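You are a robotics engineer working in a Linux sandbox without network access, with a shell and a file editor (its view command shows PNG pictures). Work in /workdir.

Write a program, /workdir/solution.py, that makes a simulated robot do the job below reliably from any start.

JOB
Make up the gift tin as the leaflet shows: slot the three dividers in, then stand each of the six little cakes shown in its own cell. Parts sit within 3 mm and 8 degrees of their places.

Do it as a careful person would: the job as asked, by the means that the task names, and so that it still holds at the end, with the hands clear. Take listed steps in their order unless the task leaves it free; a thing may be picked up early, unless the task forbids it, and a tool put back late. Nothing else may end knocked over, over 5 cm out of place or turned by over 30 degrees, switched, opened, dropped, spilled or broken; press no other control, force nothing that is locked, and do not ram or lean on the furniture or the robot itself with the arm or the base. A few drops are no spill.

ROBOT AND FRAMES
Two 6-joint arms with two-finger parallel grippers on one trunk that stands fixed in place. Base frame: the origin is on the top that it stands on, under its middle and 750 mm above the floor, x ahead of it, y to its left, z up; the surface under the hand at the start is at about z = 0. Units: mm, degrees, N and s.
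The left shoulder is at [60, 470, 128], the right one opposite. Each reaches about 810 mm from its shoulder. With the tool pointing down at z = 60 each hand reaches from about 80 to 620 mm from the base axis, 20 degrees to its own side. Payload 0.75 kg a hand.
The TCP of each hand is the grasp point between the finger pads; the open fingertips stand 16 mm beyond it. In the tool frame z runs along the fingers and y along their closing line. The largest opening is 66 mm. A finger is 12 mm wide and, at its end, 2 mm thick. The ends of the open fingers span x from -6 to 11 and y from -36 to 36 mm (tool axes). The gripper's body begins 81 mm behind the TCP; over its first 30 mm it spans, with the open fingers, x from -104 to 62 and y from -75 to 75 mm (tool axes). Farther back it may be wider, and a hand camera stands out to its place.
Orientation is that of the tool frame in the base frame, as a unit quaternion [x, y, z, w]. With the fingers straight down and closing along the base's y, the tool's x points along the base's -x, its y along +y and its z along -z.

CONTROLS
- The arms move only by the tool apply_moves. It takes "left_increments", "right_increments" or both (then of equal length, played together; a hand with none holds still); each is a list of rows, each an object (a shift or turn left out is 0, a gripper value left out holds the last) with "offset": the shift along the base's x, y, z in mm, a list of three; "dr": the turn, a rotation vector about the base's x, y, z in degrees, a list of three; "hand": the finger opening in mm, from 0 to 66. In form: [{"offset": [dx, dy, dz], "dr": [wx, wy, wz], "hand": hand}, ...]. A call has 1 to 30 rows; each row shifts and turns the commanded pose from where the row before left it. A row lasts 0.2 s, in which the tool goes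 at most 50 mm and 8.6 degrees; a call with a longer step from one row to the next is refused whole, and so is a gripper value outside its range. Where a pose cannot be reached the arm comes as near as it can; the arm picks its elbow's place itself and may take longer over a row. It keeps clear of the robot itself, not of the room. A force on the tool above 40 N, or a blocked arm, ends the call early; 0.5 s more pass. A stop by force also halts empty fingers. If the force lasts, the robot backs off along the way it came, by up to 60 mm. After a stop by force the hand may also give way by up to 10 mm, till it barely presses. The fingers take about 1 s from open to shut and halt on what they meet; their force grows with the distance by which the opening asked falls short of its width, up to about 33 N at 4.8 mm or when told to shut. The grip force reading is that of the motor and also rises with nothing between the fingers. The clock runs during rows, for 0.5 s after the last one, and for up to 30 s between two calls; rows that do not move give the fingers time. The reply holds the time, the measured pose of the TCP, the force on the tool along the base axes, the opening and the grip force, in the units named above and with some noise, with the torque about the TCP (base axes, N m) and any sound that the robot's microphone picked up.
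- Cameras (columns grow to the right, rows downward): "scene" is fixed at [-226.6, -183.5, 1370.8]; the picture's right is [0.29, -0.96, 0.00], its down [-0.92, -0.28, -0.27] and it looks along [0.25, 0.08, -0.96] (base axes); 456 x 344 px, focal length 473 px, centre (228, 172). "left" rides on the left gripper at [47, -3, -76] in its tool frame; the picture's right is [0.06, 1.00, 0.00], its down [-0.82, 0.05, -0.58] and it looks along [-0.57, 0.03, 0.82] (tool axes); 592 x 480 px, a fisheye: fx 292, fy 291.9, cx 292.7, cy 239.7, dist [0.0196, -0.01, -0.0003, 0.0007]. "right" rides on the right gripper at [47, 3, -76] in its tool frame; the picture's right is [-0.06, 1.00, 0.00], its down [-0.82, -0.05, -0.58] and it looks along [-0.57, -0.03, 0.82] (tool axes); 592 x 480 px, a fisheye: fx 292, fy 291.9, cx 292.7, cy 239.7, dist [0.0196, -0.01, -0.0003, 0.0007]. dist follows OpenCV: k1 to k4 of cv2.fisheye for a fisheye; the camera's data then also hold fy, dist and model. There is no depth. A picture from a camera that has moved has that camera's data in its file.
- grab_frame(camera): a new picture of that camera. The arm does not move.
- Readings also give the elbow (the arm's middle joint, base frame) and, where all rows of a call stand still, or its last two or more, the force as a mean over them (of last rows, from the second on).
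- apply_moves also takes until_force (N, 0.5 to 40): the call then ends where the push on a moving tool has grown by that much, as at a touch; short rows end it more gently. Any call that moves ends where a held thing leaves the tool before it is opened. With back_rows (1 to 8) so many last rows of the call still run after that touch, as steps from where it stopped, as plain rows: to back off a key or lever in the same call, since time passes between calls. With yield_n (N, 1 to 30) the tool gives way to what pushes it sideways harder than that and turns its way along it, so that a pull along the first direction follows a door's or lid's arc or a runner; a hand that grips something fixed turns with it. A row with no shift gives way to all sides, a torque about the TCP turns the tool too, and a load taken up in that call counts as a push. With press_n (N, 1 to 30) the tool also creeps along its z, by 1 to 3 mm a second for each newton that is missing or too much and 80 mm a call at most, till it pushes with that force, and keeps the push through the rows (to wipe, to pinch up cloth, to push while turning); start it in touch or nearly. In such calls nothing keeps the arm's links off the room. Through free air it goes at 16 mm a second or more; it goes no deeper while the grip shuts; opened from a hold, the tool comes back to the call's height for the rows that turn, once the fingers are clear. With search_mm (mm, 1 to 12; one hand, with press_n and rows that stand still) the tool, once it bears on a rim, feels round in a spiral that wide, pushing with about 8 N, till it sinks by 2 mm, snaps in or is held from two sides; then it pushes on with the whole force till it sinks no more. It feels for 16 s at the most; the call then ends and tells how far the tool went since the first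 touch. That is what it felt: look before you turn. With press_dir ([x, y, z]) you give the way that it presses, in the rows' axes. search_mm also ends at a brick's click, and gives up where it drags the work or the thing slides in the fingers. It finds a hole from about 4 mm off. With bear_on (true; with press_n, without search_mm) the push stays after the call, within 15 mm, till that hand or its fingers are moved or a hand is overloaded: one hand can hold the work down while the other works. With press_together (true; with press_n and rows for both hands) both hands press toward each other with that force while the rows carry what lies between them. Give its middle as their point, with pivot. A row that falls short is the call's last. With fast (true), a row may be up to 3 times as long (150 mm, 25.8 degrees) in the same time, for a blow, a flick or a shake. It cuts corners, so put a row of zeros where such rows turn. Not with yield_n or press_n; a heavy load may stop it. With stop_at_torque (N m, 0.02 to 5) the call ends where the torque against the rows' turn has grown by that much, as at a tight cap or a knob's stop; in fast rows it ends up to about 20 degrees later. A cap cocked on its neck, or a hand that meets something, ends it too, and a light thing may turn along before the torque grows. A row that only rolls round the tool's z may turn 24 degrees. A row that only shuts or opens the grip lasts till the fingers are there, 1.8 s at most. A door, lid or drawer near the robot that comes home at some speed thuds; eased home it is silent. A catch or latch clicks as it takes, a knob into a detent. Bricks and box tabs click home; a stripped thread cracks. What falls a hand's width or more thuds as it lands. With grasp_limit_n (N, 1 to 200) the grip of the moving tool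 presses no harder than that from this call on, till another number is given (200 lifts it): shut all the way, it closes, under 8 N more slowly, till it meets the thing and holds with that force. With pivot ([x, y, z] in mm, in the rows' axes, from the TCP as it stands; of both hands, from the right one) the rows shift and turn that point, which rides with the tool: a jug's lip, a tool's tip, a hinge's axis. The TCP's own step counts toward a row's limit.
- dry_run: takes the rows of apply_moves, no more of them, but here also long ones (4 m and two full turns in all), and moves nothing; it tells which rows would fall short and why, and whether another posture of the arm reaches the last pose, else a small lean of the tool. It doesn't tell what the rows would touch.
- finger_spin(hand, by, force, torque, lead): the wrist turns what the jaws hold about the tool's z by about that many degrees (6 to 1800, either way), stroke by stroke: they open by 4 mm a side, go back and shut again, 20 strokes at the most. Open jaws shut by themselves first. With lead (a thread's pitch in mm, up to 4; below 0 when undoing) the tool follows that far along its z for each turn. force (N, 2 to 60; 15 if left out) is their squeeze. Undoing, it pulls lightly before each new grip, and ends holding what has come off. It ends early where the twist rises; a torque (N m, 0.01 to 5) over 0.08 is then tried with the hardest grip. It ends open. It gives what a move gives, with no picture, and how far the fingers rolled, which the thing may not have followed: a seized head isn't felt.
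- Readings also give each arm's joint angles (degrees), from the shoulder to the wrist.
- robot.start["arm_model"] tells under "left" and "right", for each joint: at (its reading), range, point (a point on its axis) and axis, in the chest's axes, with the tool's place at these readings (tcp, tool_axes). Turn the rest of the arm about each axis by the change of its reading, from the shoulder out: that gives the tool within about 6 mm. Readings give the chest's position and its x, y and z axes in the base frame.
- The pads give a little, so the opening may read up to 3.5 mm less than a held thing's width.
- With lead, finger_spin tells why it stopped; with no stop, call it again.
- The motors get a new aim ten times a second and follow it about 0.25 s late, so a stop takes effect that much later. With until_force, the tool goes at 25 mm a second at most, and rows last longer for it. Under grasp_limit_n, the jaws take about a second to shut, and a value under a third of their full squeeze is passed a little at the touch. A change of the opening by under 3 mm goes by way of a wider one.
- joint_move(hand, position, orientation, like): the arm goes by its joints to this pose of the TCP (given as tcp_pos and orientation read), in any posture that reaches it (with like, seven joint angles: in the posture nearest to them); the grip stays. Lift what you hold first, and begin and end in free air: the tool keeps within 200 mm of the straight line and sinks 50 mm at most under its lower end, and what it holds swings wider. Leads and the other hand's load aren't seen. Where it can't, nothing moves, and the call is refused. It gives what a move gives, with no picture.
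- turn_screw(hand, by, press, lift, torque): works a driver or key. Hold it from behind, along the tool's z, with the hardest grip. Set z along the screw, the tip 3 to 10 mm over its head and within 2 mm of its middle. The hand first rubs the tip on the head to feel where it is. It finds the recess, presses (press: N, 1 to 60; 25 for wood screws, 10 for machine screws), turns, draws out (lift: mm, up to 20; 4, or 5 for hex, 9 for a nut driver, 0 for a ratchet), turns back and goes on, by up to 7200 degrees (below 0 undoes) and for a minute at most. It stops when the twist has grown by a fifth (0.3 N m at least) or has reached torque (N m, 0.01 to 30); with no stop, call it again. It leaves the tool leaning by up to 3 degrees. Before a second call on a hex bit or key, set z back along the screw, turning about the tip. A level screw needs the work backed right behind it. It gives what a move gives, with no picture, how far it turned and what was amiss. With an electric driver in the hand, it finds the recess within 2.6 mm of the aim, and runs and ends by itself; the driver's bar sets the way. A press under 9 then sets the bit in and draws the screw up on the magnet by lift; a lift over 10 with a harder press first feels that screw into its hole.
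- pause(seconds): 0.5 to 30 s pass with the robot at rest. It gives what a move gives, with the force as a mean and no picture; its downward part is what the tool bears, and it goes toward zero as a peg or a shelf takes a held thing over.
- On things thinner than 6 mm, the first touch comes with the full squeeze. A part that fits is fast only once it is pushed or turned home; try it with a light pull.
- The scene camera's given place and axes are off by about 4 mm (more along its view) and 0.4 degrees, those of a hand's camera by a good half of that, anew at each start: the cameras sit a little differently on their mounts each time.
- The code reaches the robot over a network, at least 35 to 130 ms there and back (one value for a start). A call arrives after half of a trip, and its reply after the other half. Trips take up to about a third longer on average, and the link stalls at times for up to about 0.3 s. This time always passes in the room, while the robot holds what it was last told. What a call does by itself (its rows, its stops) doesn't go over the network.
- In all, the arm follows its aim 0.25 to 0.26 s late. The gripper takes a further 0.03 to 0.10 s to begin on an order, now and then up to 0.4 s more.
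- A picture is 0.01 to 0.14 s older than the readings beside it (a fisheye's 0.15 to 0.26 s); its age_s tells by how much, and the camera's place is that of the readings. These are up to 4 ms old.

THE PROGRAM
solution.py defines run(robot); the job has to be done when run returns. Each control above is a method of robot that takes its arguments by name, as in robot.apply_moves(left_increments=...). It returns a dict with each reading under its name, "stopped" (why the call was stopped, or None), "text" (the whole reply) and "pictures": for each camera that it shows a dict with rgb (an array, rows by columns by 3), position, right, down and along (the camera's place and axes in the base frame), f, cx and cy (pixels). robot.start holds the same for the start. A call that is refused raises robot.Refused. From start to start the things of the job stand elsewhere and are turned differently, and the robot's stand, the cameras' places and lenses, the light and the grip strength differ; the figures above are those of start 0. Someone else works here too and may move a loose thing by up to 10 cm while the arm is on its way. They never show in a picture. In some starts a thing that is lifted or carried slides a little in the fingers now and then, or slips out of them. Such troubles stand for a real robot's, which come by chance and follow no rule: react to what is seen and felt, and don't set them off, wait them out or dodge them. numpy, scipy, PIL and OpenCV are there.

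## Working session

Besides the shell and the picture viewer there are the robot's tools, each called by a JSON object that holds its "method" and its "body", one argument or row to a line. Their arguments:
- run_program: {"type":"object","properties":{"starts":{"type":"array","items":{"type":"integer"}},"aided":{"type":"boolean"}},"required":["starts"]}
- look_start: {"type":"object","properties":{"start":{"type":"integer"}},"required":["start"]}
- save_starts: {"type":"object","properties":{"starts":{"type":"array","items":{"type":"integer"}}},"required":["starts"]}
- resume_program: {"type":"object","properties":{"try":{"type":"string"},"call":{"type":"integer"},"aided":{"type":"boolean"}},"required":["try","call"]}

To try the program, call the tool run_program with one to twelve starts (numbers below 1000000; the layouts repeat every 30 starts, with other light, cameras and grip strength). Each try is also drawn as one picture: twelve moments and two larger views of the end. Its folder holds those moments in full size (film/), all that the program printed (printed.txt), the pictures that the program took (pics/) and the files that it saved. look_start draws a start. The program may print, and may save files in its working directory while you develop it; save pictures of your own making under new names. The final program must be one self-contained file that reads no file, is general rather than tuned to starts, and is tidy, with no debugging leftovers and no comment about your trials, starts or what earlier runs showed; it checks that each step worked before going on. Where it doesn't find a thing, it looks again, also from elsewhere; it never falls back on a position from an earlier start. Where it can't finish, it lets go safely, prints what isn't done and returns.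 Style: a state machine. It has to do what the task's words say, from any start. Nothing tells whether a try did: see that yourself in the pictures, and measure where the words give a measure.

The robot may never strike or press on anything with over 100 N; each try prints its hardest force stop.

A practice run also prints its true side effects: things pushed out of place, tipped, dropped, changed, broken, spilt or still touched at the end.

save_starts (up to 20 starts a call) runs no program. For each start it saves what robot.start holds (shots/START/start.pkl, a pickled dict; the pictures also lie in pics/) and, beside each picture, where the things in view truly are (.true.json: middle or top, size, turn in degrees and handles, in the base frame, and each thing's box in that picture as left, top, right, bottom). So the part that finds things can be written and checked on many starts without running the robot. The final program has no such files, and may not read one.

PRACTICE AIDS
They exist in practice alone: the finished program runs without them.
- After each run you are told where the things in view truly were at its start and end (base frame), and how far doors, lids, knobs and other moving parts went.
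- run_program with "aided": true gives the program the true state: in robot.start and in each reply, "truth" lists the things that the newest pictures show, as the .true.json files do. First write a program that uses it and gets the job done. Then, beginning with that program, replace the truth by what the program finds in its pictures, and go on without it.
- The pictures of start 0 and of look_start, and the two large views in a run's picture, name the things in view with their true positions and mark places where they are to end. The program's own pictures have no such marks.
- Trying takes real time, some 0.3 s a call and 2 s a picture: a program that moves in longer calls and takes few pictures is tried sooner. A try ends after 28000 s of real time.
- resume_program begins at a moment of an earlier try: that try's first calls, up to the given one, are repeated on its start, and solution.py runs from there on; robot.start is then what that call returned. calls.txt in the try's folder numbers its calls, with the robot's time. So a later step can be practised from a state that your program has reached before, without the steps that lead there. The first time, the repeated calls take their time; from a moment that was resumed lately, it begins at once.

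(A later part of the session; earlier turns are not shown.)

View /workdir/pics/m.png

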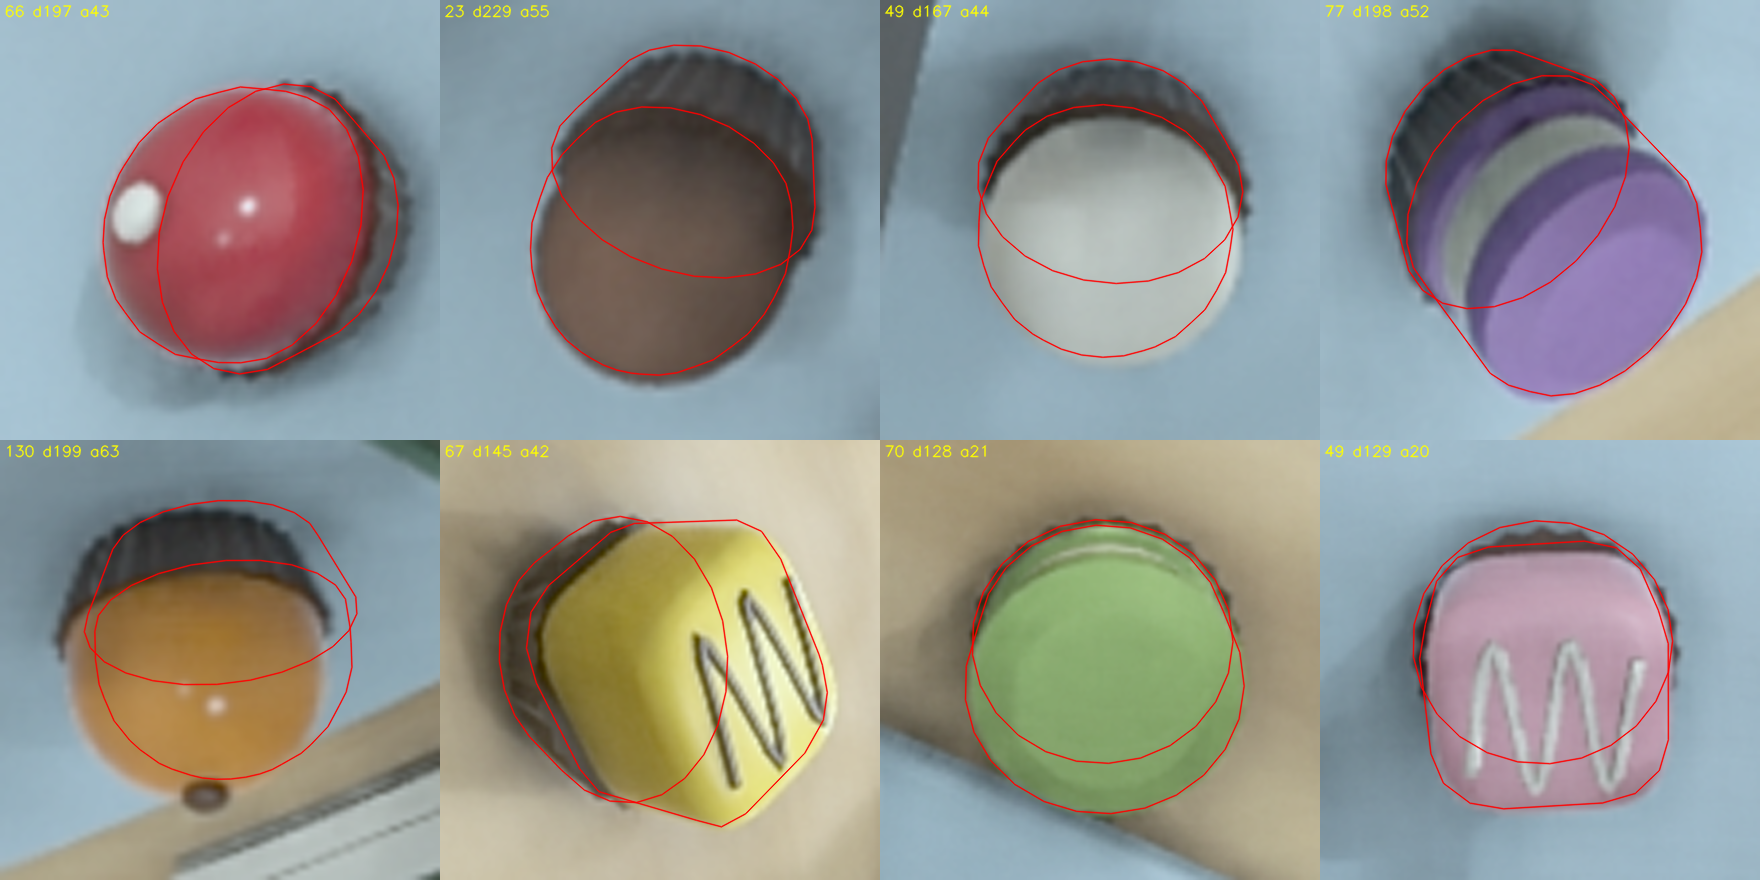

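```bash
cd /workdir && ls src dev && wc -l src/* && cat src/10_geometry.py src/20_vision.py
```

```text
dev:
a.py
an1.py
an2.py
an3.py
an4.py
base0.py
build.sh
col.py
col2.py
cols.pkl
f1.py
f2.py
grips.py
ikfit.py
kin0.py
lagfit.py
lib.py
loc.pkl
m2.py
mont.py
old_cakes.py
oldviews.pkl
oldviews.py
report.py
show.py
t1.py
t2.py
t_board.py
t_cake.py
t_cell.py
t_col.py
t_div.py
t_edge.py
t_h.py
t_leaf.py
t_size.py
t_stand.py
t_tin.py
t_z.py
v0.py
z.py
z2.py

src:
10_geometry.py
20_vision.py
30_arm.py
40_things.py
45_parts.py
50_scene.py
60_moves.py
70_job.py
dev_head.py
dev_main.py
exp1.py
exp2.py
exp3.py
  167 src/10_geometry.py
  296 src/20_vision.py
  313 src/30_arm.py
   86 src/40_things.py
  275 src/45_parts.py
  185 src/50_scene.py
  163 src/60_moves.py
  368 src/70_job.py
   68 src/dev_head.py
    2 src/dev_main.py
   34 src/exp1.py
   12 src/exp2.py
   29 src/exp3.py
 1998 total
"""Make up the gift tin: slot the three dividers in, then stand the six cakes in their cells.

The arms' readings are off by millimetres and degrees, so all fine work is done by sight.
Each picture of a hand's camera is matched to the edges of the board and the tin; that tells
where the hand truly is and teaches the arm its own errors. The job itself is a state machine.
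Units are mm and degrees throughout.
"""
import functools
import itertools
import math
from collections import Counter, namedtuple
from enum import Enum, auto

import cv2
import numpy as np
from scipy import linalg, ndimage
from scipy.spatial.transform import Rotation

# ---------------------------------------------------------------- geometry

X, Y, Z = np.eye(3)


def first(pair):
    return pair[0]


def cheapest(options, further):
    """Of (cost, option) pairs, the one that costs least with further(option) added, or (inf, None)."""
    best = math.inf, None
    for cost, option in sorted(options, key=first):
        if cost >= best[0]:
            break
        best = min(best, (cost + further(option), option), key=first)
    return best


def turn(vector):
    """Rotation matrix of a rotation vector."""
    return cv2.Rodrigues(np.radians(np.asarray(vector, float)))[0]


def turn_vector(matrix):
    return Rotation.from_matrix(matrix).as_rotvec(degrees=True)


def unit(vectors):
    return vectors / (np.linalg.norm(vectors, axis=-1, keepdims=True) + 1e-12)


def angle_between(a, b):
    return np.degrees(np.arccos(np.clip(unit(a) @ unit(b), -1, 1)))


def heading(vector):
    return np.degrees(np.arctan2(vector[1], vector[0]))


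def wrap(angle, period=360):
    return (angle + period / 2) % period - period / 2


def ramp(values, zero_at, one_at):
    return np.clip((values - zero_at) / (one_at - zero_at), 0, 1)


class Pose:
    """A frame: its origin p and its axes, the columns of R."""

    def __init__(self, p=(0, 0, 0), R=np.eye(3)):
        self.p = np.array(p, float)
        self.R = R

    def __matmul__(self, other):
        return Pose(self.p + self.R @ other.p, self.R @ other.R)

    def inverse(self):
        return Pose(-self.p @ self.R, self.R.T)

    def to_world(self, points):
        return np.asarray(points, float) @ self.R.T + self.p

    def to_local(self, points):
        return (np.asarray(points, float) - self.p) @ self.R

    def shifted(self, shift):
        return Pose(self.p + shift, self.R)

    def nudged(self, step):
        """Shifted by step[:3] and turned about its origin by step[3:6]."""
        return Pose(self.p + step[:3], turn(step[3:6]) @ self.R)

    def moved(self, step):
        """The same, along and about its own axes."""
        return self @ Pose().nudged(step)

    def spun(self, angle):
        return self @ Pose(R=turn(Z * angle))

    def slid(self, step):
        """Moved in the level plane by (x, y, yaw)."""
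        return Pose(self.p + (step[0], step[1], 0), turn(Z * step[2]) @ self.R)

    def step_from(self, other):
        return np.r_[self.p - other.p, turn_vector(self.R @ other.R.T)]

    @property
    def tilt(self):
        return angle_between(self.R[:, 2], Z)


def facing(place, direction):
    """The frame at place whose z has this direction and whose y is level."""
    return Pose(place, turn(Z * heading(direction)) @ turn(Y * angle_between(direction, Z)))


def pointing_down(place, yaw=0.0, lean=0.0):
    """Tool pose with the fingers down; a positive lean makes its camera look more steeply."""
    return Pose(place, turn(Z * yaw) @ turn(Y * (180 + lean)))


class Solid(namedtuple("Solid", "pose half round", defaults=(False,))):
    """A box, or a cylinder about its z."""

    def distance(self, points):
        local = np.abs(self.pose.to_local(points))
        if self.round:
            local[..., 0], local[..., 1] = np.hypot(local[..., 0], local[..., 1]), 0
        beyond = local - self.half
        return np.linalg.norm(np.maximum(beyond, 0), axis=-1) + np.minimum(beyond.max(-1), 0)

    def hides(self, eye, points):
        start = self.pose.to_local(eye)
        way = self.pose.to_local(points) - start + 1e-9
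        if self.round:  # as a box that faces the eye
            start, way = (vectors @ turn(Z * heading(start)) for vectors in (start, way))
        low, high = (-np.array(self.half) - start) / way, (self.half - start) / way
        enter, leave = np.minimum(low, high).max(-1), np.maximum(low, high).min(-1)
        return (enter < leave) & (enter > 0) & (enter < 1)

    def skin(self, spacing):
        """Points all over the box's faces."""
        grid = lattice(*(np.linspace(-half, half, int(2 * half / spacing) + 2) for half in self.half)).reshape(-1, 3)
        return self.pose.to_world(grid[np.isclose(np.abs(grid), self.half).any(1)])

    def carried_by(self, pose):
        return self._replace(pose=pose @ self.pose)


def lattice(*axes):
    return np.stack(np.meshgrid(*axes, indexing="ij"), -1)


def hidden(solids, eye, points):
    return sum((solid.hides(eye, points) for solid in solids), np.zeros(points.shape[:-1])) > 0


def clearance(solids, points, enough=60.0):
    """Least distance between the solids and the points, counted up to enough."""
    middle = points.mean(0)
    radius = np.linalg.norm(points - middle, axis=1).max()
    for solid in solids:
        if math.dist(middle, solid.pose.p) - math.hypot(*solid.half) - radius < enough:
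            enough = min(enough, solid.distance(points).min())
    return enough


# ---------------------------------------------------------------- pictures

BOARD_RGB = np.array([120.0, 155.0, 175.0])  # pictures are balanced so that the board has this colour


def chroma(rgb):
    """Log red/green, log blue/green and brightness."""
    rgb = rgb + 4
    return np.log(rgb[..., 0] / rgb[..., 1]), np.log(rgb[..., 2] / rgb[..., 1]), rgb.max(-1)


def is_board(rgb):
    r, b, v = chroma(rgb)
    return ramp(r, -0.08, -0.15) * ramp(r, -0.45, -0.38) * ramp(b, 0.02, 0.06) * ramp(v, 45, 65)


def is_wood(rgb):
    r, b, v = chroma(rgb)
    return ramp(r, 0.04, 0.1) * ramp(b, -0.15, -0.25) * ramp(b, -0.75, -0.6) * ramp(v, 50, 80)


def is_tin(rgb):
    r, b, v = chroma(rgb)
    return ramp(r, 0, -0.08) * ramp(b, 0.08, 0.03) * ramp(b, -0.5, -0.4) * ramp(v, 135, 115)


def is_lining(rgb):
    r, b, v = chroma(rgb)
    return (ramp(r, -0.2, -0.13) * ramp(r, 0.12, 0.06) * ramp(b, -0.3, -0.22) * ramp(b, 0.04, -0.02)
            * ramp(v, 40, 60))


def is_gold(rgb):
    r, b, v = chroma(rgb)
    return (ramp(r, -0.2, -0.12) * ramp(r, 0.2, 0.14) * ramp(b, -0.17, -0.25) * ramp(b, -0.75, -0.65)
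            * ramp(v, 25, 40))


def is_card(rgb):
    """The dividers' gold, where it cannot be taken for wood."""
    r, b, _ = chroma(rgb)
    return is_gold(rgb) * ramp(b + 2 * r, -0.17, -0.23)


def is_paper(rgb):
    r, b, v = chroma(rgb)
    return (ramp(r, -0.16, -0.11) * ramp(r, 0.06, 0.02) * ramp(b, -0.2, -0.13) * ramp(b, 0.09, 0.05)
            * ramp(v, 80, 110))


def is_cup(rgb):
    r, b, v = chroma(rgb)
    return np.maximum(ramp(v, 60, 45), ramp(v, 130, 100) * ramp(r + b, -0.12, -0.07) * ramp(r, -0.02, 0.04))


def brighter(inside, outside):
    return ramp(outside.sum(-1) / (inside.sum(-1) + 10), 1.15, 1.4)


def greener(inside, outside):
    return ramp(sum(chroma(outside)[:2]) - sum(chroma(inside)[:2]), 0.04, 0.1)


def board_top_edge(inside, outside):
    return is_board(inside) * is_wood(outside)


def board_foot_edge(inside, outside):
    r, b, _ = chroma(inside)
    return ramp(r, 0.05, -0.05) * ramp(b, -0.25, -0.1) * is_wood(outside)


def tin_outer_edge(inside, outside):
    return is_tin(inside) * is_board(outside) * np.maximum(brighter(inside, outside), greener(inside, outside))


def tin_inner_edge(inside, outside):
    return is_tin(inside) * is_lining(outside) * np.maximum(brighter(inside, outside), greener(inside, outside))


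def gold_edge(inside, outside):
    (r, b, _), (outer_r, outer_b, _) = chroma(inside), chroma(outside)
    golden = ramp(r, -0.24, -0.17) * ramp(r, 0.2, 0.14) * ramp(b + 2 * r, -0.1, -0.18) * ramp(b, -0.04, -0.12)
    return np.maximum(golden * ramp(r - b - outer_r + outer_b, 0.1, 0.18), is_card(inside) * is_wood(outside) * (1 - is_card(outside)))


def paper_edge(inside, outside):
    return is_paper(inside) * is_wood(outside)


def stand_edge(inside, outside):
    (r, b, _), (outer_r, outer_b, _) = chroma(inside), chroma(outside)
    return ramp(r, -0.16, -0.11) * ramp(r - b, 0.12, 0.06) * ramp(outer_r - outer_b, 0.08, 0.14)


def finger_edge(inside, outside):
    return ramp(inside.max(-1), 130, 100) * brighter(inside, outside)


def disc(size):
    return cv2.getStructuringElement(cv2.MORPH_ELLIPSE, (size, size))


def balance(colours, gain):
    """Gains that give the board its known colour. A camera keeps its tint, but not its exposure."""
    if gain is None:
        r, b, v = chroma(colours)
        blueness = np.where((v > 95) & (r < -0.03) & (b > -0.06) & (r + b < 0.04), b - r, -1)
        board = blueness >= np.sort(blueness)[-300] - 0.05
        return BOARD_RGB / np.median(colours[board], 0)
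    board = is_board(colours * gain) > 0.5
    return gain * BOARD_RGB[1] / np.percentile(colours[board, 1] * gain[1], 60) if board.sum() > 1000 else gain


def camera_pose(picture):
    axes = np.array([picture["right"], picture["down"], picture["along"]], float).T
    return Pose(picture["position"], Rotation.from_matrix(axes).as_matrix())


class View:
    """A colour-balanced picture with its camera."""

    def __init__(self, picture, gain=None):
        self.focal = np.array([picture["f"], picture.get("fy", picture["f"])])
        self.centre = np.array([picture["cx"], picture["cy"]])
        self.fisheye = picture.get("dist")
        self.camera = camera_pose(picture)
        rgb = np.asarray(picture["rgb"], np.float32)
        self.gain = balance(cv2.blur(rgb, (5, 5))[::2, ::2].reshape(-1, 3), gain)
        self.rgb = rgb * self.gain.astype(np.float32)
        self.smooth = cv2.GaussianBlur(self.rgb, (0, 0), 0.8)
        self.usable = np.zeros(rgb.shape[:2], np.uint8)
        self.usable[3:-3, 3:-3] = 1
        self.screens = []  # the other arm, where it was when the picture was taken

    def distort(self, angle):
        return 1 + np.polyval(np.r_[self.fisheye[::-1], 0], angle ** 2)

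    def pixels(self, points):
        """Where points given in the camera's own frame appear."""
        if self.fisheye is None:
            return points[..., :2] / np.maximum(points[..., 2:], 1) * self.focal + self.centre
        radius = np.linalg.norm(points[..., :2], axis=-1, keepdims=True) + 1e-9
        angle = np.arctan2(radius, points[..., 2:])
        return points[..., :2] * (angle * self.distort(angle) / radius) * self.focal + self.centre

    def project(self, points):
        return self.pixels(self.camera.to_local(points))

    def rays(self, pixels):
        flat = (np.asarray(pixels, float) - self.centre) / self.focal
        depth = np.ones_like(flat[..., :1])
        if self.fisheye is not None:
            angle = seen = np.linalg.norm(flat, axis=-1, keepdims=True)
            for _ in range(4):
                angle = seen / self.distort(angle)
            flat, depth = unit(flat) * np.sin(angle), np.cos(angle)
        return unit(np.concatenate([flat, depth], -1)) @ self.camera.R.T

    def at_height(self, pixels, height):
        rays = self.rays(pixels)
        return self.camera.p + rays * (height - self.camera.p[2]) / np.minimum(rays[..., 2:], -1e-3)

    def sample(self, pixels, image=None):
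        image = self.rgb if image is None else image
        grid = np.clip(pixels, -50, 5000).astype(np.float32).reshape(len(pixels), -1, 2)
        return cv2.remap(image, grid, None, cv2.INTER_LINEAR).reshape(pixels.shape[:-1] + image.shape[2:])

    def shows(self, pixels):
        return self.sample(pixels, self.usable) > 0

    def sees(self, points, screens):
        return self.shows(self.project(points)) & ~hidden(self.screens + screens, self.camera.p, points)

    def sighting(self, outline, place, screens=()):
        """Of a thing whose pose in the world is place(x)."""
        return Sighting(self, outline, lambda x: self.camera.inverse() @ place(x), screens)

    def find_pattern(self, patches, middle, reach, yaws, step=4.0):
        """The level pose near middle at which patches (evidence, centre, half) hold most evidence."""
        extent = reach + max(np.abs(centre).max() + max(half) for _, centre, half in patches)
        ticks = np.arange(-extent, extent + step, step)
        flat = lattice(ticks, ticks, [0])[:, :, 0]
        allowed = np.linalg.norm(flat, axis=-1) < reach
        found = []
        for yaw in yaws:
            frame = Pose(middle, turn(Z * yaw))
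            pixels = self.project(frame.to_world(flat))
            score = 0
            for evidence, centre, half in patches:
                mean = ndimage.uniform_filter(self.sample(pixels, evidence * self.usable), np.array(half) // step * 2 + 1)
                score = score + np.roll(mean, np.round(np.divide(centre, -step)).astype(int), (0, 1))[allowed]
            found.append((score.max(), Pose(frame.to_world(flat[allowed][score.argmax()]) * (1, 1, 0), frame.R)))
        return max(found, key=first)

    def find_edges(self, pixels, normals, reach, test, gap):
        """Offset along each normal to the likeliest edge that passes test, and the trust in it."""
        steps = np.arange(-reach - gap - 2, reach + gap + 3)
        along = normals[:, None, None, ::-1] * (-1, 1) * np.array([-1.5, 0, 1.5])[:, None]
        lines = pixels[:, None] + normals[:, None] * steps[:, None]
        profile = ndimage.gaussian_filter1d(self.sample(lines[:, :, None] + along).mean(2), 0.7, axis=1)
        at = np.arange(gap + 2, len(steps) - gap - 2)
        inside, outside = profile[:, at - gap], profile[:, at + gap]
        change, gradient = unit(outside - inside), np.gradient(profile, axis=1)
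        before, slope, after = ((gradient[:, at + k] * change).sum(2) for k in (-1, 0, 1))
        trust = test(inside, outside) * (slope >= before) * (slope > after) * ramp(slope, 2, 7)
        trust = trust * self.shows(lines[:, at])
        score = trust * np.sqrt(np.abs(slope)) * np.exp(-(steps[at] / reach) ** 2)
        best = np.arange(len(pixels)), score.argmax(1)
        fraction = 0.5 * (before - after)[best] / np.minimum((before - 2 * slope + after)[best], -1e-6)
        return steps[at][best[1]] + np.clip(fraction, -0.5, 0.5), trust[best]


class Edge(namedtuple("Edge", "points along outward test gap", defaults=(3,))):
    """Points on a thing's outline, with the colour test for its two sides."""

    def where(self, keep):
        return self._replace(points=self.points[keep], along=self.along[keep], outward=self.outward[keep])


def straight_edges(lines, test, spacing, **options):
    """An Edge through all the given (start, end, outward) lines."""
    parts = []
    for start, end, outward in lines:
        way = np.subtract(end, start)
        count = max(2, int(np.linalg.norm(way) / spacing))
        parts.append([np.linspace(start, end, count), np.tile(unit(way), (count, 1)), np.tile(outward, (count, 1))])
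    return Edge(*(np.vstack(column) for column in zip(*parts)), test, **options)


# outline(eye) lists a thing's edges as seen from eye, place(x) is its pose in the camera's frame
# for parameters x, and screens are the solids that may hide it.
Sighting = namedtuple("Sighting", "view outline place screens", defaults=((),))


class Match(namedtuple("Match", "x information pull stiffness found sought")):
    """Fitted parameters, what the pictures told of them, and the edge points found and sought in each."""

    def about(self, block):
        """Information and pull on some of the parameters, allowing for the doubt in the others."""
        rest = np.setdiff1d(np.arange(len(self.x)), block)
        share = np.linalg.solve((self.information + self.stiffness)[rest][:, rest], self.information[rest][:, block]).T
        return (self.information[block] - share @ self.information[rest])[:, block], self.pull[block] - share @ self.pull[rest]

    @property
    def share(self):
        return self.found.sum() / max(self.sought.sum(), 10)


def match_edges(sightings, prior, reaches):
    """Fit parameters, believed to be zero with covariance prior, to edges sought ever more narrowly."""
    x = np.zeros(len(prior))
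    stiffness = np.linalg.inv(prior)

    def misses(guess):
        return [((sighting.view.pixels(sighting.place(guess).to_world(seen[:, :3])) - seen[:, 3:5]) * seen[:, 5:7]).sum(1)
                for sighting, seen in zip(sightings, measured)]

    for reach in reaches:
        measured = [measure_edges(sighting, x, reach) for sighting in sightings]
        noise = max(0.5, reach / 6)
        trust = np.concatenate([seen[:, 7] for seen in measured])
        for _ in range(3):
            miss = np.concatenate(misses(x))
            slopes = np.array([np.concatenate(misses(x + 1e-3 * step)) - miss for step in np.eye(len(x))]) / 1e-3
            weighted = slopes * trust / (6 * (noise ** 2 + miss ** 2))
            information = weighted @ slopes.T
            pull = information @ x - weighted @ miss
            x = np.linalg.solve(information + stiffness, pull)
    found = [((seen[:, 7] > 0.3) & (np.abs(miss) < 1.3)).sum() for seen, miss in zip(measured, misses(x))]
    return Match(x, information, pull, stiffness, np.array(found), np.array([len(seen) for seen in measured]))


def measure_edges(sighting, x, reach):
    """One row for each edge point in view: the point, where it was found, the normal there and the trust."""
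    view, pose = sighting.view, sighting.place(x)
    rows = [np.zeros((0, 8))]
    for edge in sighting.outline(pose.inverse().p):
        if len(edge.points):
            points = pose.to_world(edge.points)
            edge = edge.where(view.shows(view.pixels(points))
                              & ~hidden([*view.screens, *sighting.screens], view.camera.p, view.camera.to_world(points)))
        if len(edge.points):
            pixels, ahead, out = (view.pixels(pose.to_world(edge.points + 0.1 * step))
                                  for step in (0, edge.along, edge.outward))
            normals = unit(ahead - pixels)[:, ::-1] * (-1, 1)
            normals *= np.sign(((out - pixels) * normals).sum(1, keepdims=True))
            offset, trust = view.find_edges(pixels, normals, reach, edge.test, edge.gap)
            rows.append(np.c_[edge.points, pixels + normals * offset[:, None], normals, trust])
    return np.vstack(rows)


def spread(*sigmas):
    return np.diag(np.square(np.array(sigmas, float)))
```

```bash
cd /workdir && cat src/30_arm.py src/40_things.py
```

```text
# ---------------------------------------------------------------- the arms

OPEN = 66.0
TIP = np.array([3.1, 0.0, 16.0])  # middle between the fingertips, tool frame

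# Corners of one finger in the tool frame; y counts from the face of its tip.
FINGER_BLADE = np.array([(8, 0, 16), (8, 2, 16), (-1.8, 0, 16), (-1.8, 2, 16),
                         (20, 6, -42), (20, 27, -42), (-23, 6, -42), (-23, 27, -42)])
FINGER_ROOT = np.array([(x, y, z) for x, z in ((28, -40), (34, -52), (-23, -42), (-31, -68), (10, -80))
                        for y in (6, 29)])
FINGER_LINES = [((8.7, 3.5, 12.4), (14.82, 16.82, -18.2), (1, 0.5, 1)),
                ((6, -0.1, 16), (0, -0.1, 16), (0, -1, 0)),
                ((-3.46, 0.33, 11.4), (-17.73, 4.32, -27.7), (0, -1, 0))]

# Finger rail, small camera, large camera and wrist.
HAND = [Solid(Pose(centre), half) for centre, half in (((0, 0, -96), (34, 75, 15)), ((47, 0, -86), (15, 16, 14)),
                                                       ((-75, 0, -121), (36, 25, 26)), ((0, 0, -170), (36, 36, 60)))]
FOREARM = Solid(Pose((0, 0, 150)), (32, 32, 175))
HAND_SKIN, FOREARM_SKIN = np.vstack([solid.skin(18) for solid in HAND]), FOREARM.skin(35)


class Trouble(Exception):
    """A step did not work."""


class TinMoved(Trouble):
    pass


def on_finger(points, opening, side):
    return (np.asarray(points, float) + Y * opening / 2) * (1, side, 1)


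def finger_skin(opening):
    blade = np.linspace(FINGER_BLADE[:4], FINGER_BLADE[4:], 15)
    outside = (blade[:, 1] + blade[:, 3]) / 2
    finger = np.vstack([blade.reshape(-1, 3), outside, FINGER_ROOT])
    return np.vstack([on_finger(finger, opening, side) for side in (-1, 1)])


class Linkage:
    """Kinematics of one arm: waist, shoulder, elbow, forearm roll, wrist bend, wrist roll."""

    def __init__(self, model, chest):
        points = np.array(model["point"], float)
        self.sense = np.sign(model["axis"][0][2])
        self.shoulder = points[1] + chest
        upper_arm = points[3] - points[1]
        self.upper = np.linalg.norm(upper_arm)
        self.fore = np.linalg.norm(points[5] - points[3])
        self.hand = np.linalg.norm(model["tcp"] - points[5])
        outward = turn(Z * self.sense * model["at"][0])[:, 0]
        self.kink = np.degrees(np.arctan2(upper_arm @ outward, upper_arm[2])) - model["at"][1]
        self.limits = np.delete(np.array(model["range"], float), 2, 0) + (6, -6)
        self.limits[2, 0] = self.kink + 17  # short of a stretched elbow
        self.limits[4, 0] = 14  # short of a straight wrist

    def chain(self, q):
        """Points on the six joints, their axes, and the tool's pose."""
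        waist = turn(Z * self.sense * q[0])
        elbow = self.shoulder + waist @ turn(Y * (q[1] + self.kink))[:, 2] * self.upper
        forearm = waist @ turn(Y * (q[1] + q[2])) @ turn(Z * self.sense * q[3])
        wrist = elbow + forearm[:, 2] * self.fore
        tool = forearm @ turn(Y * q[4]) @ turn(Z * self.sense * q[5])
        points = np.array([self.shoulder, self.shoulder, elbow, wrist, wrist, wrist])
        axes = np.array([self.sense * Z, waist[:, 1], waist[:, 1], self.sense * forearm[:, 2], forearm[:, 1],
                         self.sense * tool[:, 2]])
        return points, axes, Pose(wrist + tool[:, 2] * self.hand, tool)

    def tool(self, q):
        return self.chain(q)[2]

    def jacobian(self, q):
        points, axes, tool = self.chain(q)
        return np.c_[np.radians(np.cross(axes, tool.p - points)), axes].T

    def droop(self, q):
        """How far the hand's weight pulls each joint off its command."""
        points, axes, tool = self.chain(q)
        levers = (axes * np.cross(tool.to_world((-10, 0, -125)) - points, Z)).sum(1)
        return levers * (0, 0.0024, 0.0012, 0.01, 0.011, 0)

    def joints(self, pose):
        wrist = pose.p - self.hand * pose.R[:, 2] - self.shoulder
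        span = np.linalg.norm(wrist)

        def corner(near, far):
            return np.degrees(np.arccos(np.clip((near ** 2 + span ** 2 - far ** 2) / (2 * near * span), -1, 1)))

        shoulder = angle_between(wrist, Z) - corner(self.upper, self.fore) - self.kink
        forearm = angle_between(wrist, Z) + corner(self.fore, self.upper)
        rest = (turn(Z * heading(wrist)) @ turn(Y * forearm)).T @ pose.R
        return np.array([self.sense * heading(wrist), shoulder, forearm - shoulder, self.sense * heading(rest[:, 2]),
                         angle_between(rest[:, 2], Z), self.sense * heading((-rest[2, 0], rest[2, 1]))])

    def margin(self, q):
        """Degrees left to the nearest joint limit."""
        return min((q - self.limits[:, 0]).min(), (self.limits[:, 1] - q).min())


class Calibration:
    """Gaussian process over the joint angles for the true tool pose less the one that is read."""

    JOINT_OFFSET = np.array([1.5, 1.2, 1.5, 3.5, 3.5, 5.0]) ** 2
    JOINT_WAVE = 0.35 ** 2
    CONSTANT = np.array([7, 7, 1, 0.15, 0.15, 0.6]) ** 2
    REGIONAL = np.array([1.2, 1.2, 1.0, 0.2, 0.2, 0.2]) ** 2
    LOCAL = np.array([0.35, 0.35, 0.3, 0.08, 0.08, 0.08]) ** 2

    def __init__(self, linkage):
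        self.linkage = linkage
        self.joints, self.jacobians = np.zeros((0, 6)), np.zeros((0, 6, 6))
        self.information, self.pulls = [], []
        self.weights, self.precision = np.zeros(0), np.zeros((0, 0))

    def kernel(self, q, jacobian, others, jacobians):
        apart = (others - q) ** 2
        by_joint = self.JOINT_OFFSET + self.JOINT_WAVE * np.exp(-apart / (2 * 45 ** 2))
        distance = apart @ np.array([1, 1, 0.4, 0.2, 0.2, 0.05])[:, None]
        direct = (self.CONSTANT + self.REGIONAL * np.exp(-distance / (2 * 20 ** 2))
                  + self.LOCAL * np.exp(-np.sqrt(distance) / 2))
        blocks = (jacobian * by_joint[:, None]) @ jacobians.transpose(0, 2, 1) + direct[:, None] * np.eye(6)
        return blocks.transpose(1, 0, 2).reshape(6, -1)

    def error(self, q):
        return self.kernel(q, self.linkage.jacobian(q), self.joints, self.jacobians) @ self.weights

    def doubt(self, q):
        jacobian = self.linkage.jacobian(q)
        shared = self.kernel(q, jacobian, self.joints, self.jacobians)
        return (self.kernel(q, jacobian, q[None], jacobian[None]) - shared @ self.precision @ shared.T
                + np.diag(self.LOCAL))

    def learn(self, q, information, pull):
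        self.joints = np.r_[self.joints, [q]]
        self.jacobians = np.r_[self.jacobians, [self.linkage.jacobian(q)]]
        self.information.append(information)
        self.pulls.append(pull)
        gram = np.vstack([self.kernel(*seen, self.joints, self.jacobians) for seen in zip(self.joints, self.jacobians)])
        gram += np.diag(np.tile(self.LOCAL / 6, len(self.joints)))
        information = linalg.block_diag(*self.information)
        solved = np.linalg.solve(np.eye(len(gram)) + information @ gram, np.c_[np.concatenate(self.pulls), information])
        self.weights, self.precision = solved[:, 0], solved[:, 1:]


class Lag:
    """Kalman filter for how far each joint rests behind its command: an offset, plus or minus friction."""

    FRICTION = np.array([0.33, 0.63, 0.46, 0.11, 0.09, 0.28])

    def __init__(self):
        self.state = np.r_[np.zeros(6), self.FRICTION]
        self.covariance = spread(*np.ones(6), *self.FRICTION / 8)

    def expected(self, direction):
        return self.state[:6] + self.state[6:] * direction

    def learn(self, travel, lag, jacobian):
        drift = 0.015 + 0.015 * np.abs(travel).max()
        self.covariance += spread(*np.full(6, drift), *self.FRICTION * drift / 40)
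        moved, strain = np.abs(travel) > 0.13, lag - self.state[:6]
        stuck = ~moved & (np.abs(strain) > self.state[6:] - 0.05)
        direction, telling = np.sign(np.where(moved, travel, strain)), moved | stuck
        rows = np.c_[np.eye(6), np.diag(direction)][telling]
        inverse = np.linalg.inv(jacobian)[telling]
        noise = 0.24 ** 2 * inverse @ inverse.T + 0.06 ** 2 * np.eye(len(rows))
        gain = self.covariance @ rows.T @ np.linalg.inv(rows @ self.covariance @ rows.T + noise)
        self.state += gain @ ((lag + 0.05 * stuck * direction)[telling] - rows @ self.state)
        self.state[6:] = np.clip(self.state[6:], 0.6 * self.FRICTION, 1.5 * self.FRICTION)
        self.covariance -= gain @ rows @ self.covariance


class Arm:
    """One arm with its gripper and camera. Poses are true ones, not readings."""

    def __init__(self, robot, side, readings):
        self.robot, self.side, self.readings = robot, side, readings
        self.linkage = Linkage(robot.start["arm_model"][side], np.array(robot.start["chest position"]))
        self.calibration = Calibration(self.linkage)
        self.home = pointing_down(self.linkage.shoulder * (1, 0.93, 0) + (230, 0, 180))
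        self.mount = self.reading.inverse() @ camera_pose(robot.start["pictures"][side])
        self.gain = None
        self.last_view = None
        self.held = self.grip = None  # the part in the fingers, and the tool's pose in that part's frame
        self.restart()

    def restart(self):
        self.lag = Lag()
        self.command = self.linkage.tool(self.joints + self.linkage.droop(self.joints))

    @property
    def joints(self):
        """The joint readings, sharpened by the less coarsely rounded reading of the tool."""
        q = np.delete(self.readings[self.side + "_joint angles"], 2)
        tool = Pose(self.readings[self.side + "_tcp_pos"],
                    Rotation.from_quat(self.readings[self.side + "_orientation"]).as_matrix())
        jacobian = self.linkage.jacobian(q)
        miss = tool.step_from(self.linkage.tool(q))
        return q + np.linalg.solve(jacobian.T @ jacobian + 2 * np.eye(6), jacobian.T @ miss)

    @property
    def reading(self):
        return self.linkage.tool(self.joints)

    @property
    def opening(self):
        return max(self.readings[self.side + "_gripper_width"], 0)

    @property
    def pose(self):
        return self.pose_at(self.joints)

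    @property
    def load(self):
        """The pose of the held part."""
        return self.pose @ self.grip.inverse()

    def pose_at(self, q):
        return self.linkage.tool(q).nudged(self.calibration.error(q))

    def solve(self, pose):
        """Joint readings at which the tool truly has this pose."""
        q = self.linkage.joints(pose)
        for _ in range(2):
            q = self.linkage.joints(pose.nudged(-self.calibration.error(q)))
        return q

    def forearm(self, q):
        elbow, wrist = self.linkage.chain(q)[0][2:4]
        return facing(elbow, wrist - elbow)

    def solids(self):
        fingers = [Solid(Pose((0, 0, z)), (x, self.opening / 2 + y, half))
                   for z, half, x, y in ((6, 10, 11, 10), (-17, 13, 18, 22), (-56, 26, 34, 30))]
        tool = self.pose
        return [solid.carried_by(tool) for solid in fingers + HAND] + [FOREARM.carried_by(self.forearm(self.joints))]

    def send(self, rows, **options):
        reply = self.robot.apply_moves(**{self.side + "_increments": rows}, **options)
        self.readings.update(reply)
        if reply["stopped"]:
            self.restart()
            raise Trouble(f"the {self.side} arm stopped: {reply['stopped']}")

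    def follow(self, path, touching=False):
        """Go through joint postures, one a row, commanding each joint ahead by its lag."""
        path = np.array([self.joints, *path])
        rows, direction = [], np.zeros(6)
        for k, q in enumerate(path[1:], 1):
            travel = path[min(k + 2, len(path) - 1)] - path[max(k - 3, 0)]
            direction = np.where(np.abs(travel) > 0.04, np.sign(travel), direction)
            target = self.linkage.tool(q + self.linkage.droop(q) + self.lag.expected(direction))
            step = target.step_from(self.command)
            parts = int(max(np.linalg.norm(step[:3]) / 48, np.linalg.norm(step[3:]) / 8.4)) + 1
            rows += [{"offset": (step[:3] / parts).tolist(), "dr": (step[3:] / parts).tolist()}] * parts
            self.command = target
        rows.append({"offset": [0, 0, 0]})
        for start in range(0, len(rows), 30):
            self.send(rows[start:start + 30])
        if not touching:
            q = self.joints
            travel = np.ptp(path, axis=0) * direction if len(path) > 5 else q - path[0]
            self.lag.learn(travel, self.linkage.joints(self.command) - self.linkage.droop(q) - q, self.linkage.jacobian(q))

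    def line(self, goal, pace=10.0, touching=False):
        """Straight move at so many mm a row."""
        start = self.pose
        step = goal.step_from(start)
        count = int(max(np.linalg.norm(step[:3]), 3 * np.linalg.norm(step[3:])) / pace) + 1
        path = [self.solve(start.nudged(step * (k + 1) / count)) for k in range(count)]
        if min(map(self.linkage.margin, path)) < min(-5, self.linkage.margin(self.joints) - 1):
            raise Trouble(f"out of the {self.side} arm's reach")
        self.follow(path, touching)

    def settle(self, goal, tolerance=0.8, pace=10.0):
        """Go to a pose, and again as long as the sticking joints leave the tool beside it."""
        for _ in range(8):
            self.line(goal, pace)
            if np.linalg.norm(goal.step_from(self.pose) * (1, 1, 0.5, 0.5, 0.5, 1)) < tolerance:
                return
            tolerance *= 1.1

    def set_fingers(self, opening, force=200):
        self.send([{"hand": float(min(opening, OPEN))}, {"offset": [0, 0, 0]}], grasp_limit_n=force)

    def photograph(self):
        view = View(self.robot.grab_frame(camera=self.side)["pictures"][self.side], self.gain)
        view.camera = self.pose @ self.mount
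        self.last_view = view
        return view

    def mask_gripper(self, view):
        rows, columns = np.indices(view.usable.shape)
        view.usable[np.hypot(columns - view.centre[0], rows - view.centre[1]) > 1.02 * view.focal[0]] = 0
        view.usable[-40:] = 0
        for part, side in itertools.product((FINGER_BLADE, FINGER_ROOT), (-1, 1)):
            corners = view.pixels(self.mount.to_local(on_finger(part, self.opening, side)))
            outline = cv2.convexHull(corners.round().astype(np.int32))
            cv2.fillConvexPoly(view.usable, outline, 0)
            cv2.polylines(view.usable, [outline], True, 0, 7)

    def find_mount(self, view):
        """Learn from the fingers' outline how the camera sits on the gripper."""
        lines = [(on_finger(start, self.opening, side), on_finger(end, self.opening, side), on_finger(out, 0, side))
                 for start, end, out in FINGER_LINES for side in (-1, 1)]
        edges = [straight_edges(lines, finger_edge, 1.5)]
        match = match_edges([Sighting(view, lambda eye: edges, lambda x: self.mount.nudged(x).inverse())],
                            spread(2, 2, 3, 0.15, 0.15, 0.15), (20, 10, 5, 3))
        if match.share > 0.6:
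            self.mount = self.mount.nudged(match.x)
        return match.share > 0.6


# ---------------------------------------------------------------- the things

BOARD_HALF, BOARD_TOP = (130.0, 320.0), 8.0
TIN_RIM_HALF, TIN_FOOT_HALF, TIN_INNER_HALF = (62.1, 91.6), (60.8, 90.3), (58.9, 88.4)
TIN_FLOOR, TIN_RIM = 13.0, 36.0  # heights over the table
CELL = 59.0


def rectangle(half, height, test, spacing, facing=1, **options):
    a, b = half
    lines = [((side * a, 4 - b, height), (side * a, b - 4, height), facing * side * X) for side in (-1, 1)]
    lines += [((4 - a, side * b, height), (a - 4, side * b, height), facing * side * Y) for side in (-1, 1)]
    return straight_edges(lines, test, spacing, **options)


def faces(edge, eye):
    """How squarely the eye sees the wall at each point of a level edge; below 0 it is behind it."""
    sight = eye - edge.points
    return (sight * edge.outward).sum(1) / np.maximum(sight[:, 2], 1)


BOARD_EDGES = (rectangle(np.subtract(BOARD_HALF, 0.5), BOARD_TOP, board_top_edge, 8),
               rectangle(np.add(BOARD_HALF, 0.4), 0, board_foot_edge, 8))
TIN_EDGES = (rectangle(TIN_RIM_HALF, TIN_RIM - 0.15, tin_outer_edge, 3, gap=2),
             rectangle(TIN_FOOT_HALF, BOARD_TOP, tin_outer_edge, 3),
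             rectangle(TIN_INNER_HALF, TIN_RIM, tin_inner_edge, 3, -1, gap=2),
             rectangle(TIN_INNER_HALF, TIN_FLOOR, tin_inner_edge, 3, -1))


def board_outline(eye):
    top, foot = BOARD_EDGES
    return [top.where(faces(top, eye) < 0), foot.where(faces(foot, eye) > 0)]


def tin_outline(eye):
    """A wall seen at a grazing angle mirrors what lies beside it, and then only its rim shows."""
    def off_guides(edge):
        x, y = np.abs(edge.points[:, :2].T)
        return (x > 8) & (np.abs(y - CELL / 2) > 8)

    rim, foot, lip, floor = TIN_EDGES
    return [rim.where(faces(rim, eye) < 0.12), foot.where(faces(foot, eye) > 0.3),
            lip.where((faces(lip, eye) < 0.25) & off_guides(lip)),
            floor.where((faces(floor, eye) > 0.25) & off_guides(floor))]


def ring(radius, height, count=24):
    angles = np.linspace(0, 2 * np.pi, count, endpoint=False)
    return np.c_[radius * np.cos(angles), radius * np.sin(angles), np.full(count, height)]


def stand_outline(eye):
    """The two upright sides of the round foot of the camera's stand."""
    aside = np.degrees(np.arccos(min(STAND_RADIUS / math.hypot(*eye[:2]), 1)))
    sides = [turn(Z * (heading(eye) + angle))[:, 0] for angle in (-aside, aside)]
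    return [straight_edges([(side * STAND_RADIUS + Z * 8, side * STAND_RADIUS + Z * 36, side) for side in sides], stand_edge, 2)]


STAND_RADIUS = 50.0
STAND = [Solid(Pose(), (radius, radius, height), True) for radius, height in ((STAND_RADIUS, 40), (32, 103))]
STAND.append(Solid(Pose(), (36, 36, 58)))
STAND.append(Solid(Pose((-105, 0, 390), turn(Y * -20)), (22, 22, 320), True))
ARM_BASE = [Solid(Pose(), (radius, radius, height), True) for radius, height in ((110, 20), (65, 160))]
# The table, a shelf above it, and walls that may stand right beside the arms' bases.
ROOM = ([Solid(Pose(Z * z), (1500, 1500, 100)) for z in (-100, 660)]
        + [Solid(Pose(Y * y), (1500, 100, 1500)) for y in (-690, 690)])
BOARD = Solid(Pose(), (*BOARD_HALF, BOARD_TOP))
TIN_BASE = Solid(Pose(), (*TIN_FOOT_HALF, TIN_FLOOR - 1))
TIN_WALLS = ([Solid(Pose(X * x), (1.8, TIN_RIM_HALF[1], TIN_RIM)) for x in (-60.7, 60.7)]
             + [Solid(Pose(Y * y), (TIN_RIM_HALF[0], 1.8, TIN_RIM)) for y in (-90.2, 90.2)]
             + [Solid(Pose((x, y, 0)), (3, 5, TIN_RIM)) for x in (-56, 56) for y in (-CELL / 2, CELL / 2)]
             + [Solid(Pose(Y * y), (5, 3, TIN_RIM)) for y in (-85.5, 85.5)])

# Places in the tin, in the leaflet's order: the long divider, the short ones, the far row, the near row.
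LONG_SLOT = Pose(Z * 25, turn(Z * 90))
SHORT_SLOTS = [Pose((0, y, 25)) for y in (-CELL / 2, CELL / 2)]
CELLS = [Pose((x, y, 28)) for x in (CELL / 2, -CELL / 2) for y in (CELL, 0, -CELL)]

SHEET = Pose(Z * 6.3, turn(Y * -60))  # the leaflet's face, from the middle of its foot: x up the sheet, y to the left
SHEET_HALF = 210.0
SHEET_EDGES = straight_edges([(Y * -SHEET_HALF, Y * SHEET_HALF, -X)]
                             + [(side * SHEET_HALF, side * SHEET_HALF + X * 120, side) for side in (-Y, Y)], paper_edge, 4)
PANEL, PANEL_SCALE = SHEET @ Pose((64.2, -126, 0)), 0.75  # its picture of the tin from above
LEAFLET = [Solid(SHEET @ Pose((145, 0, -50.5)), (155, 225, 50)), Solid(Pose(X * 290), (100, 1500, 1000))]
```

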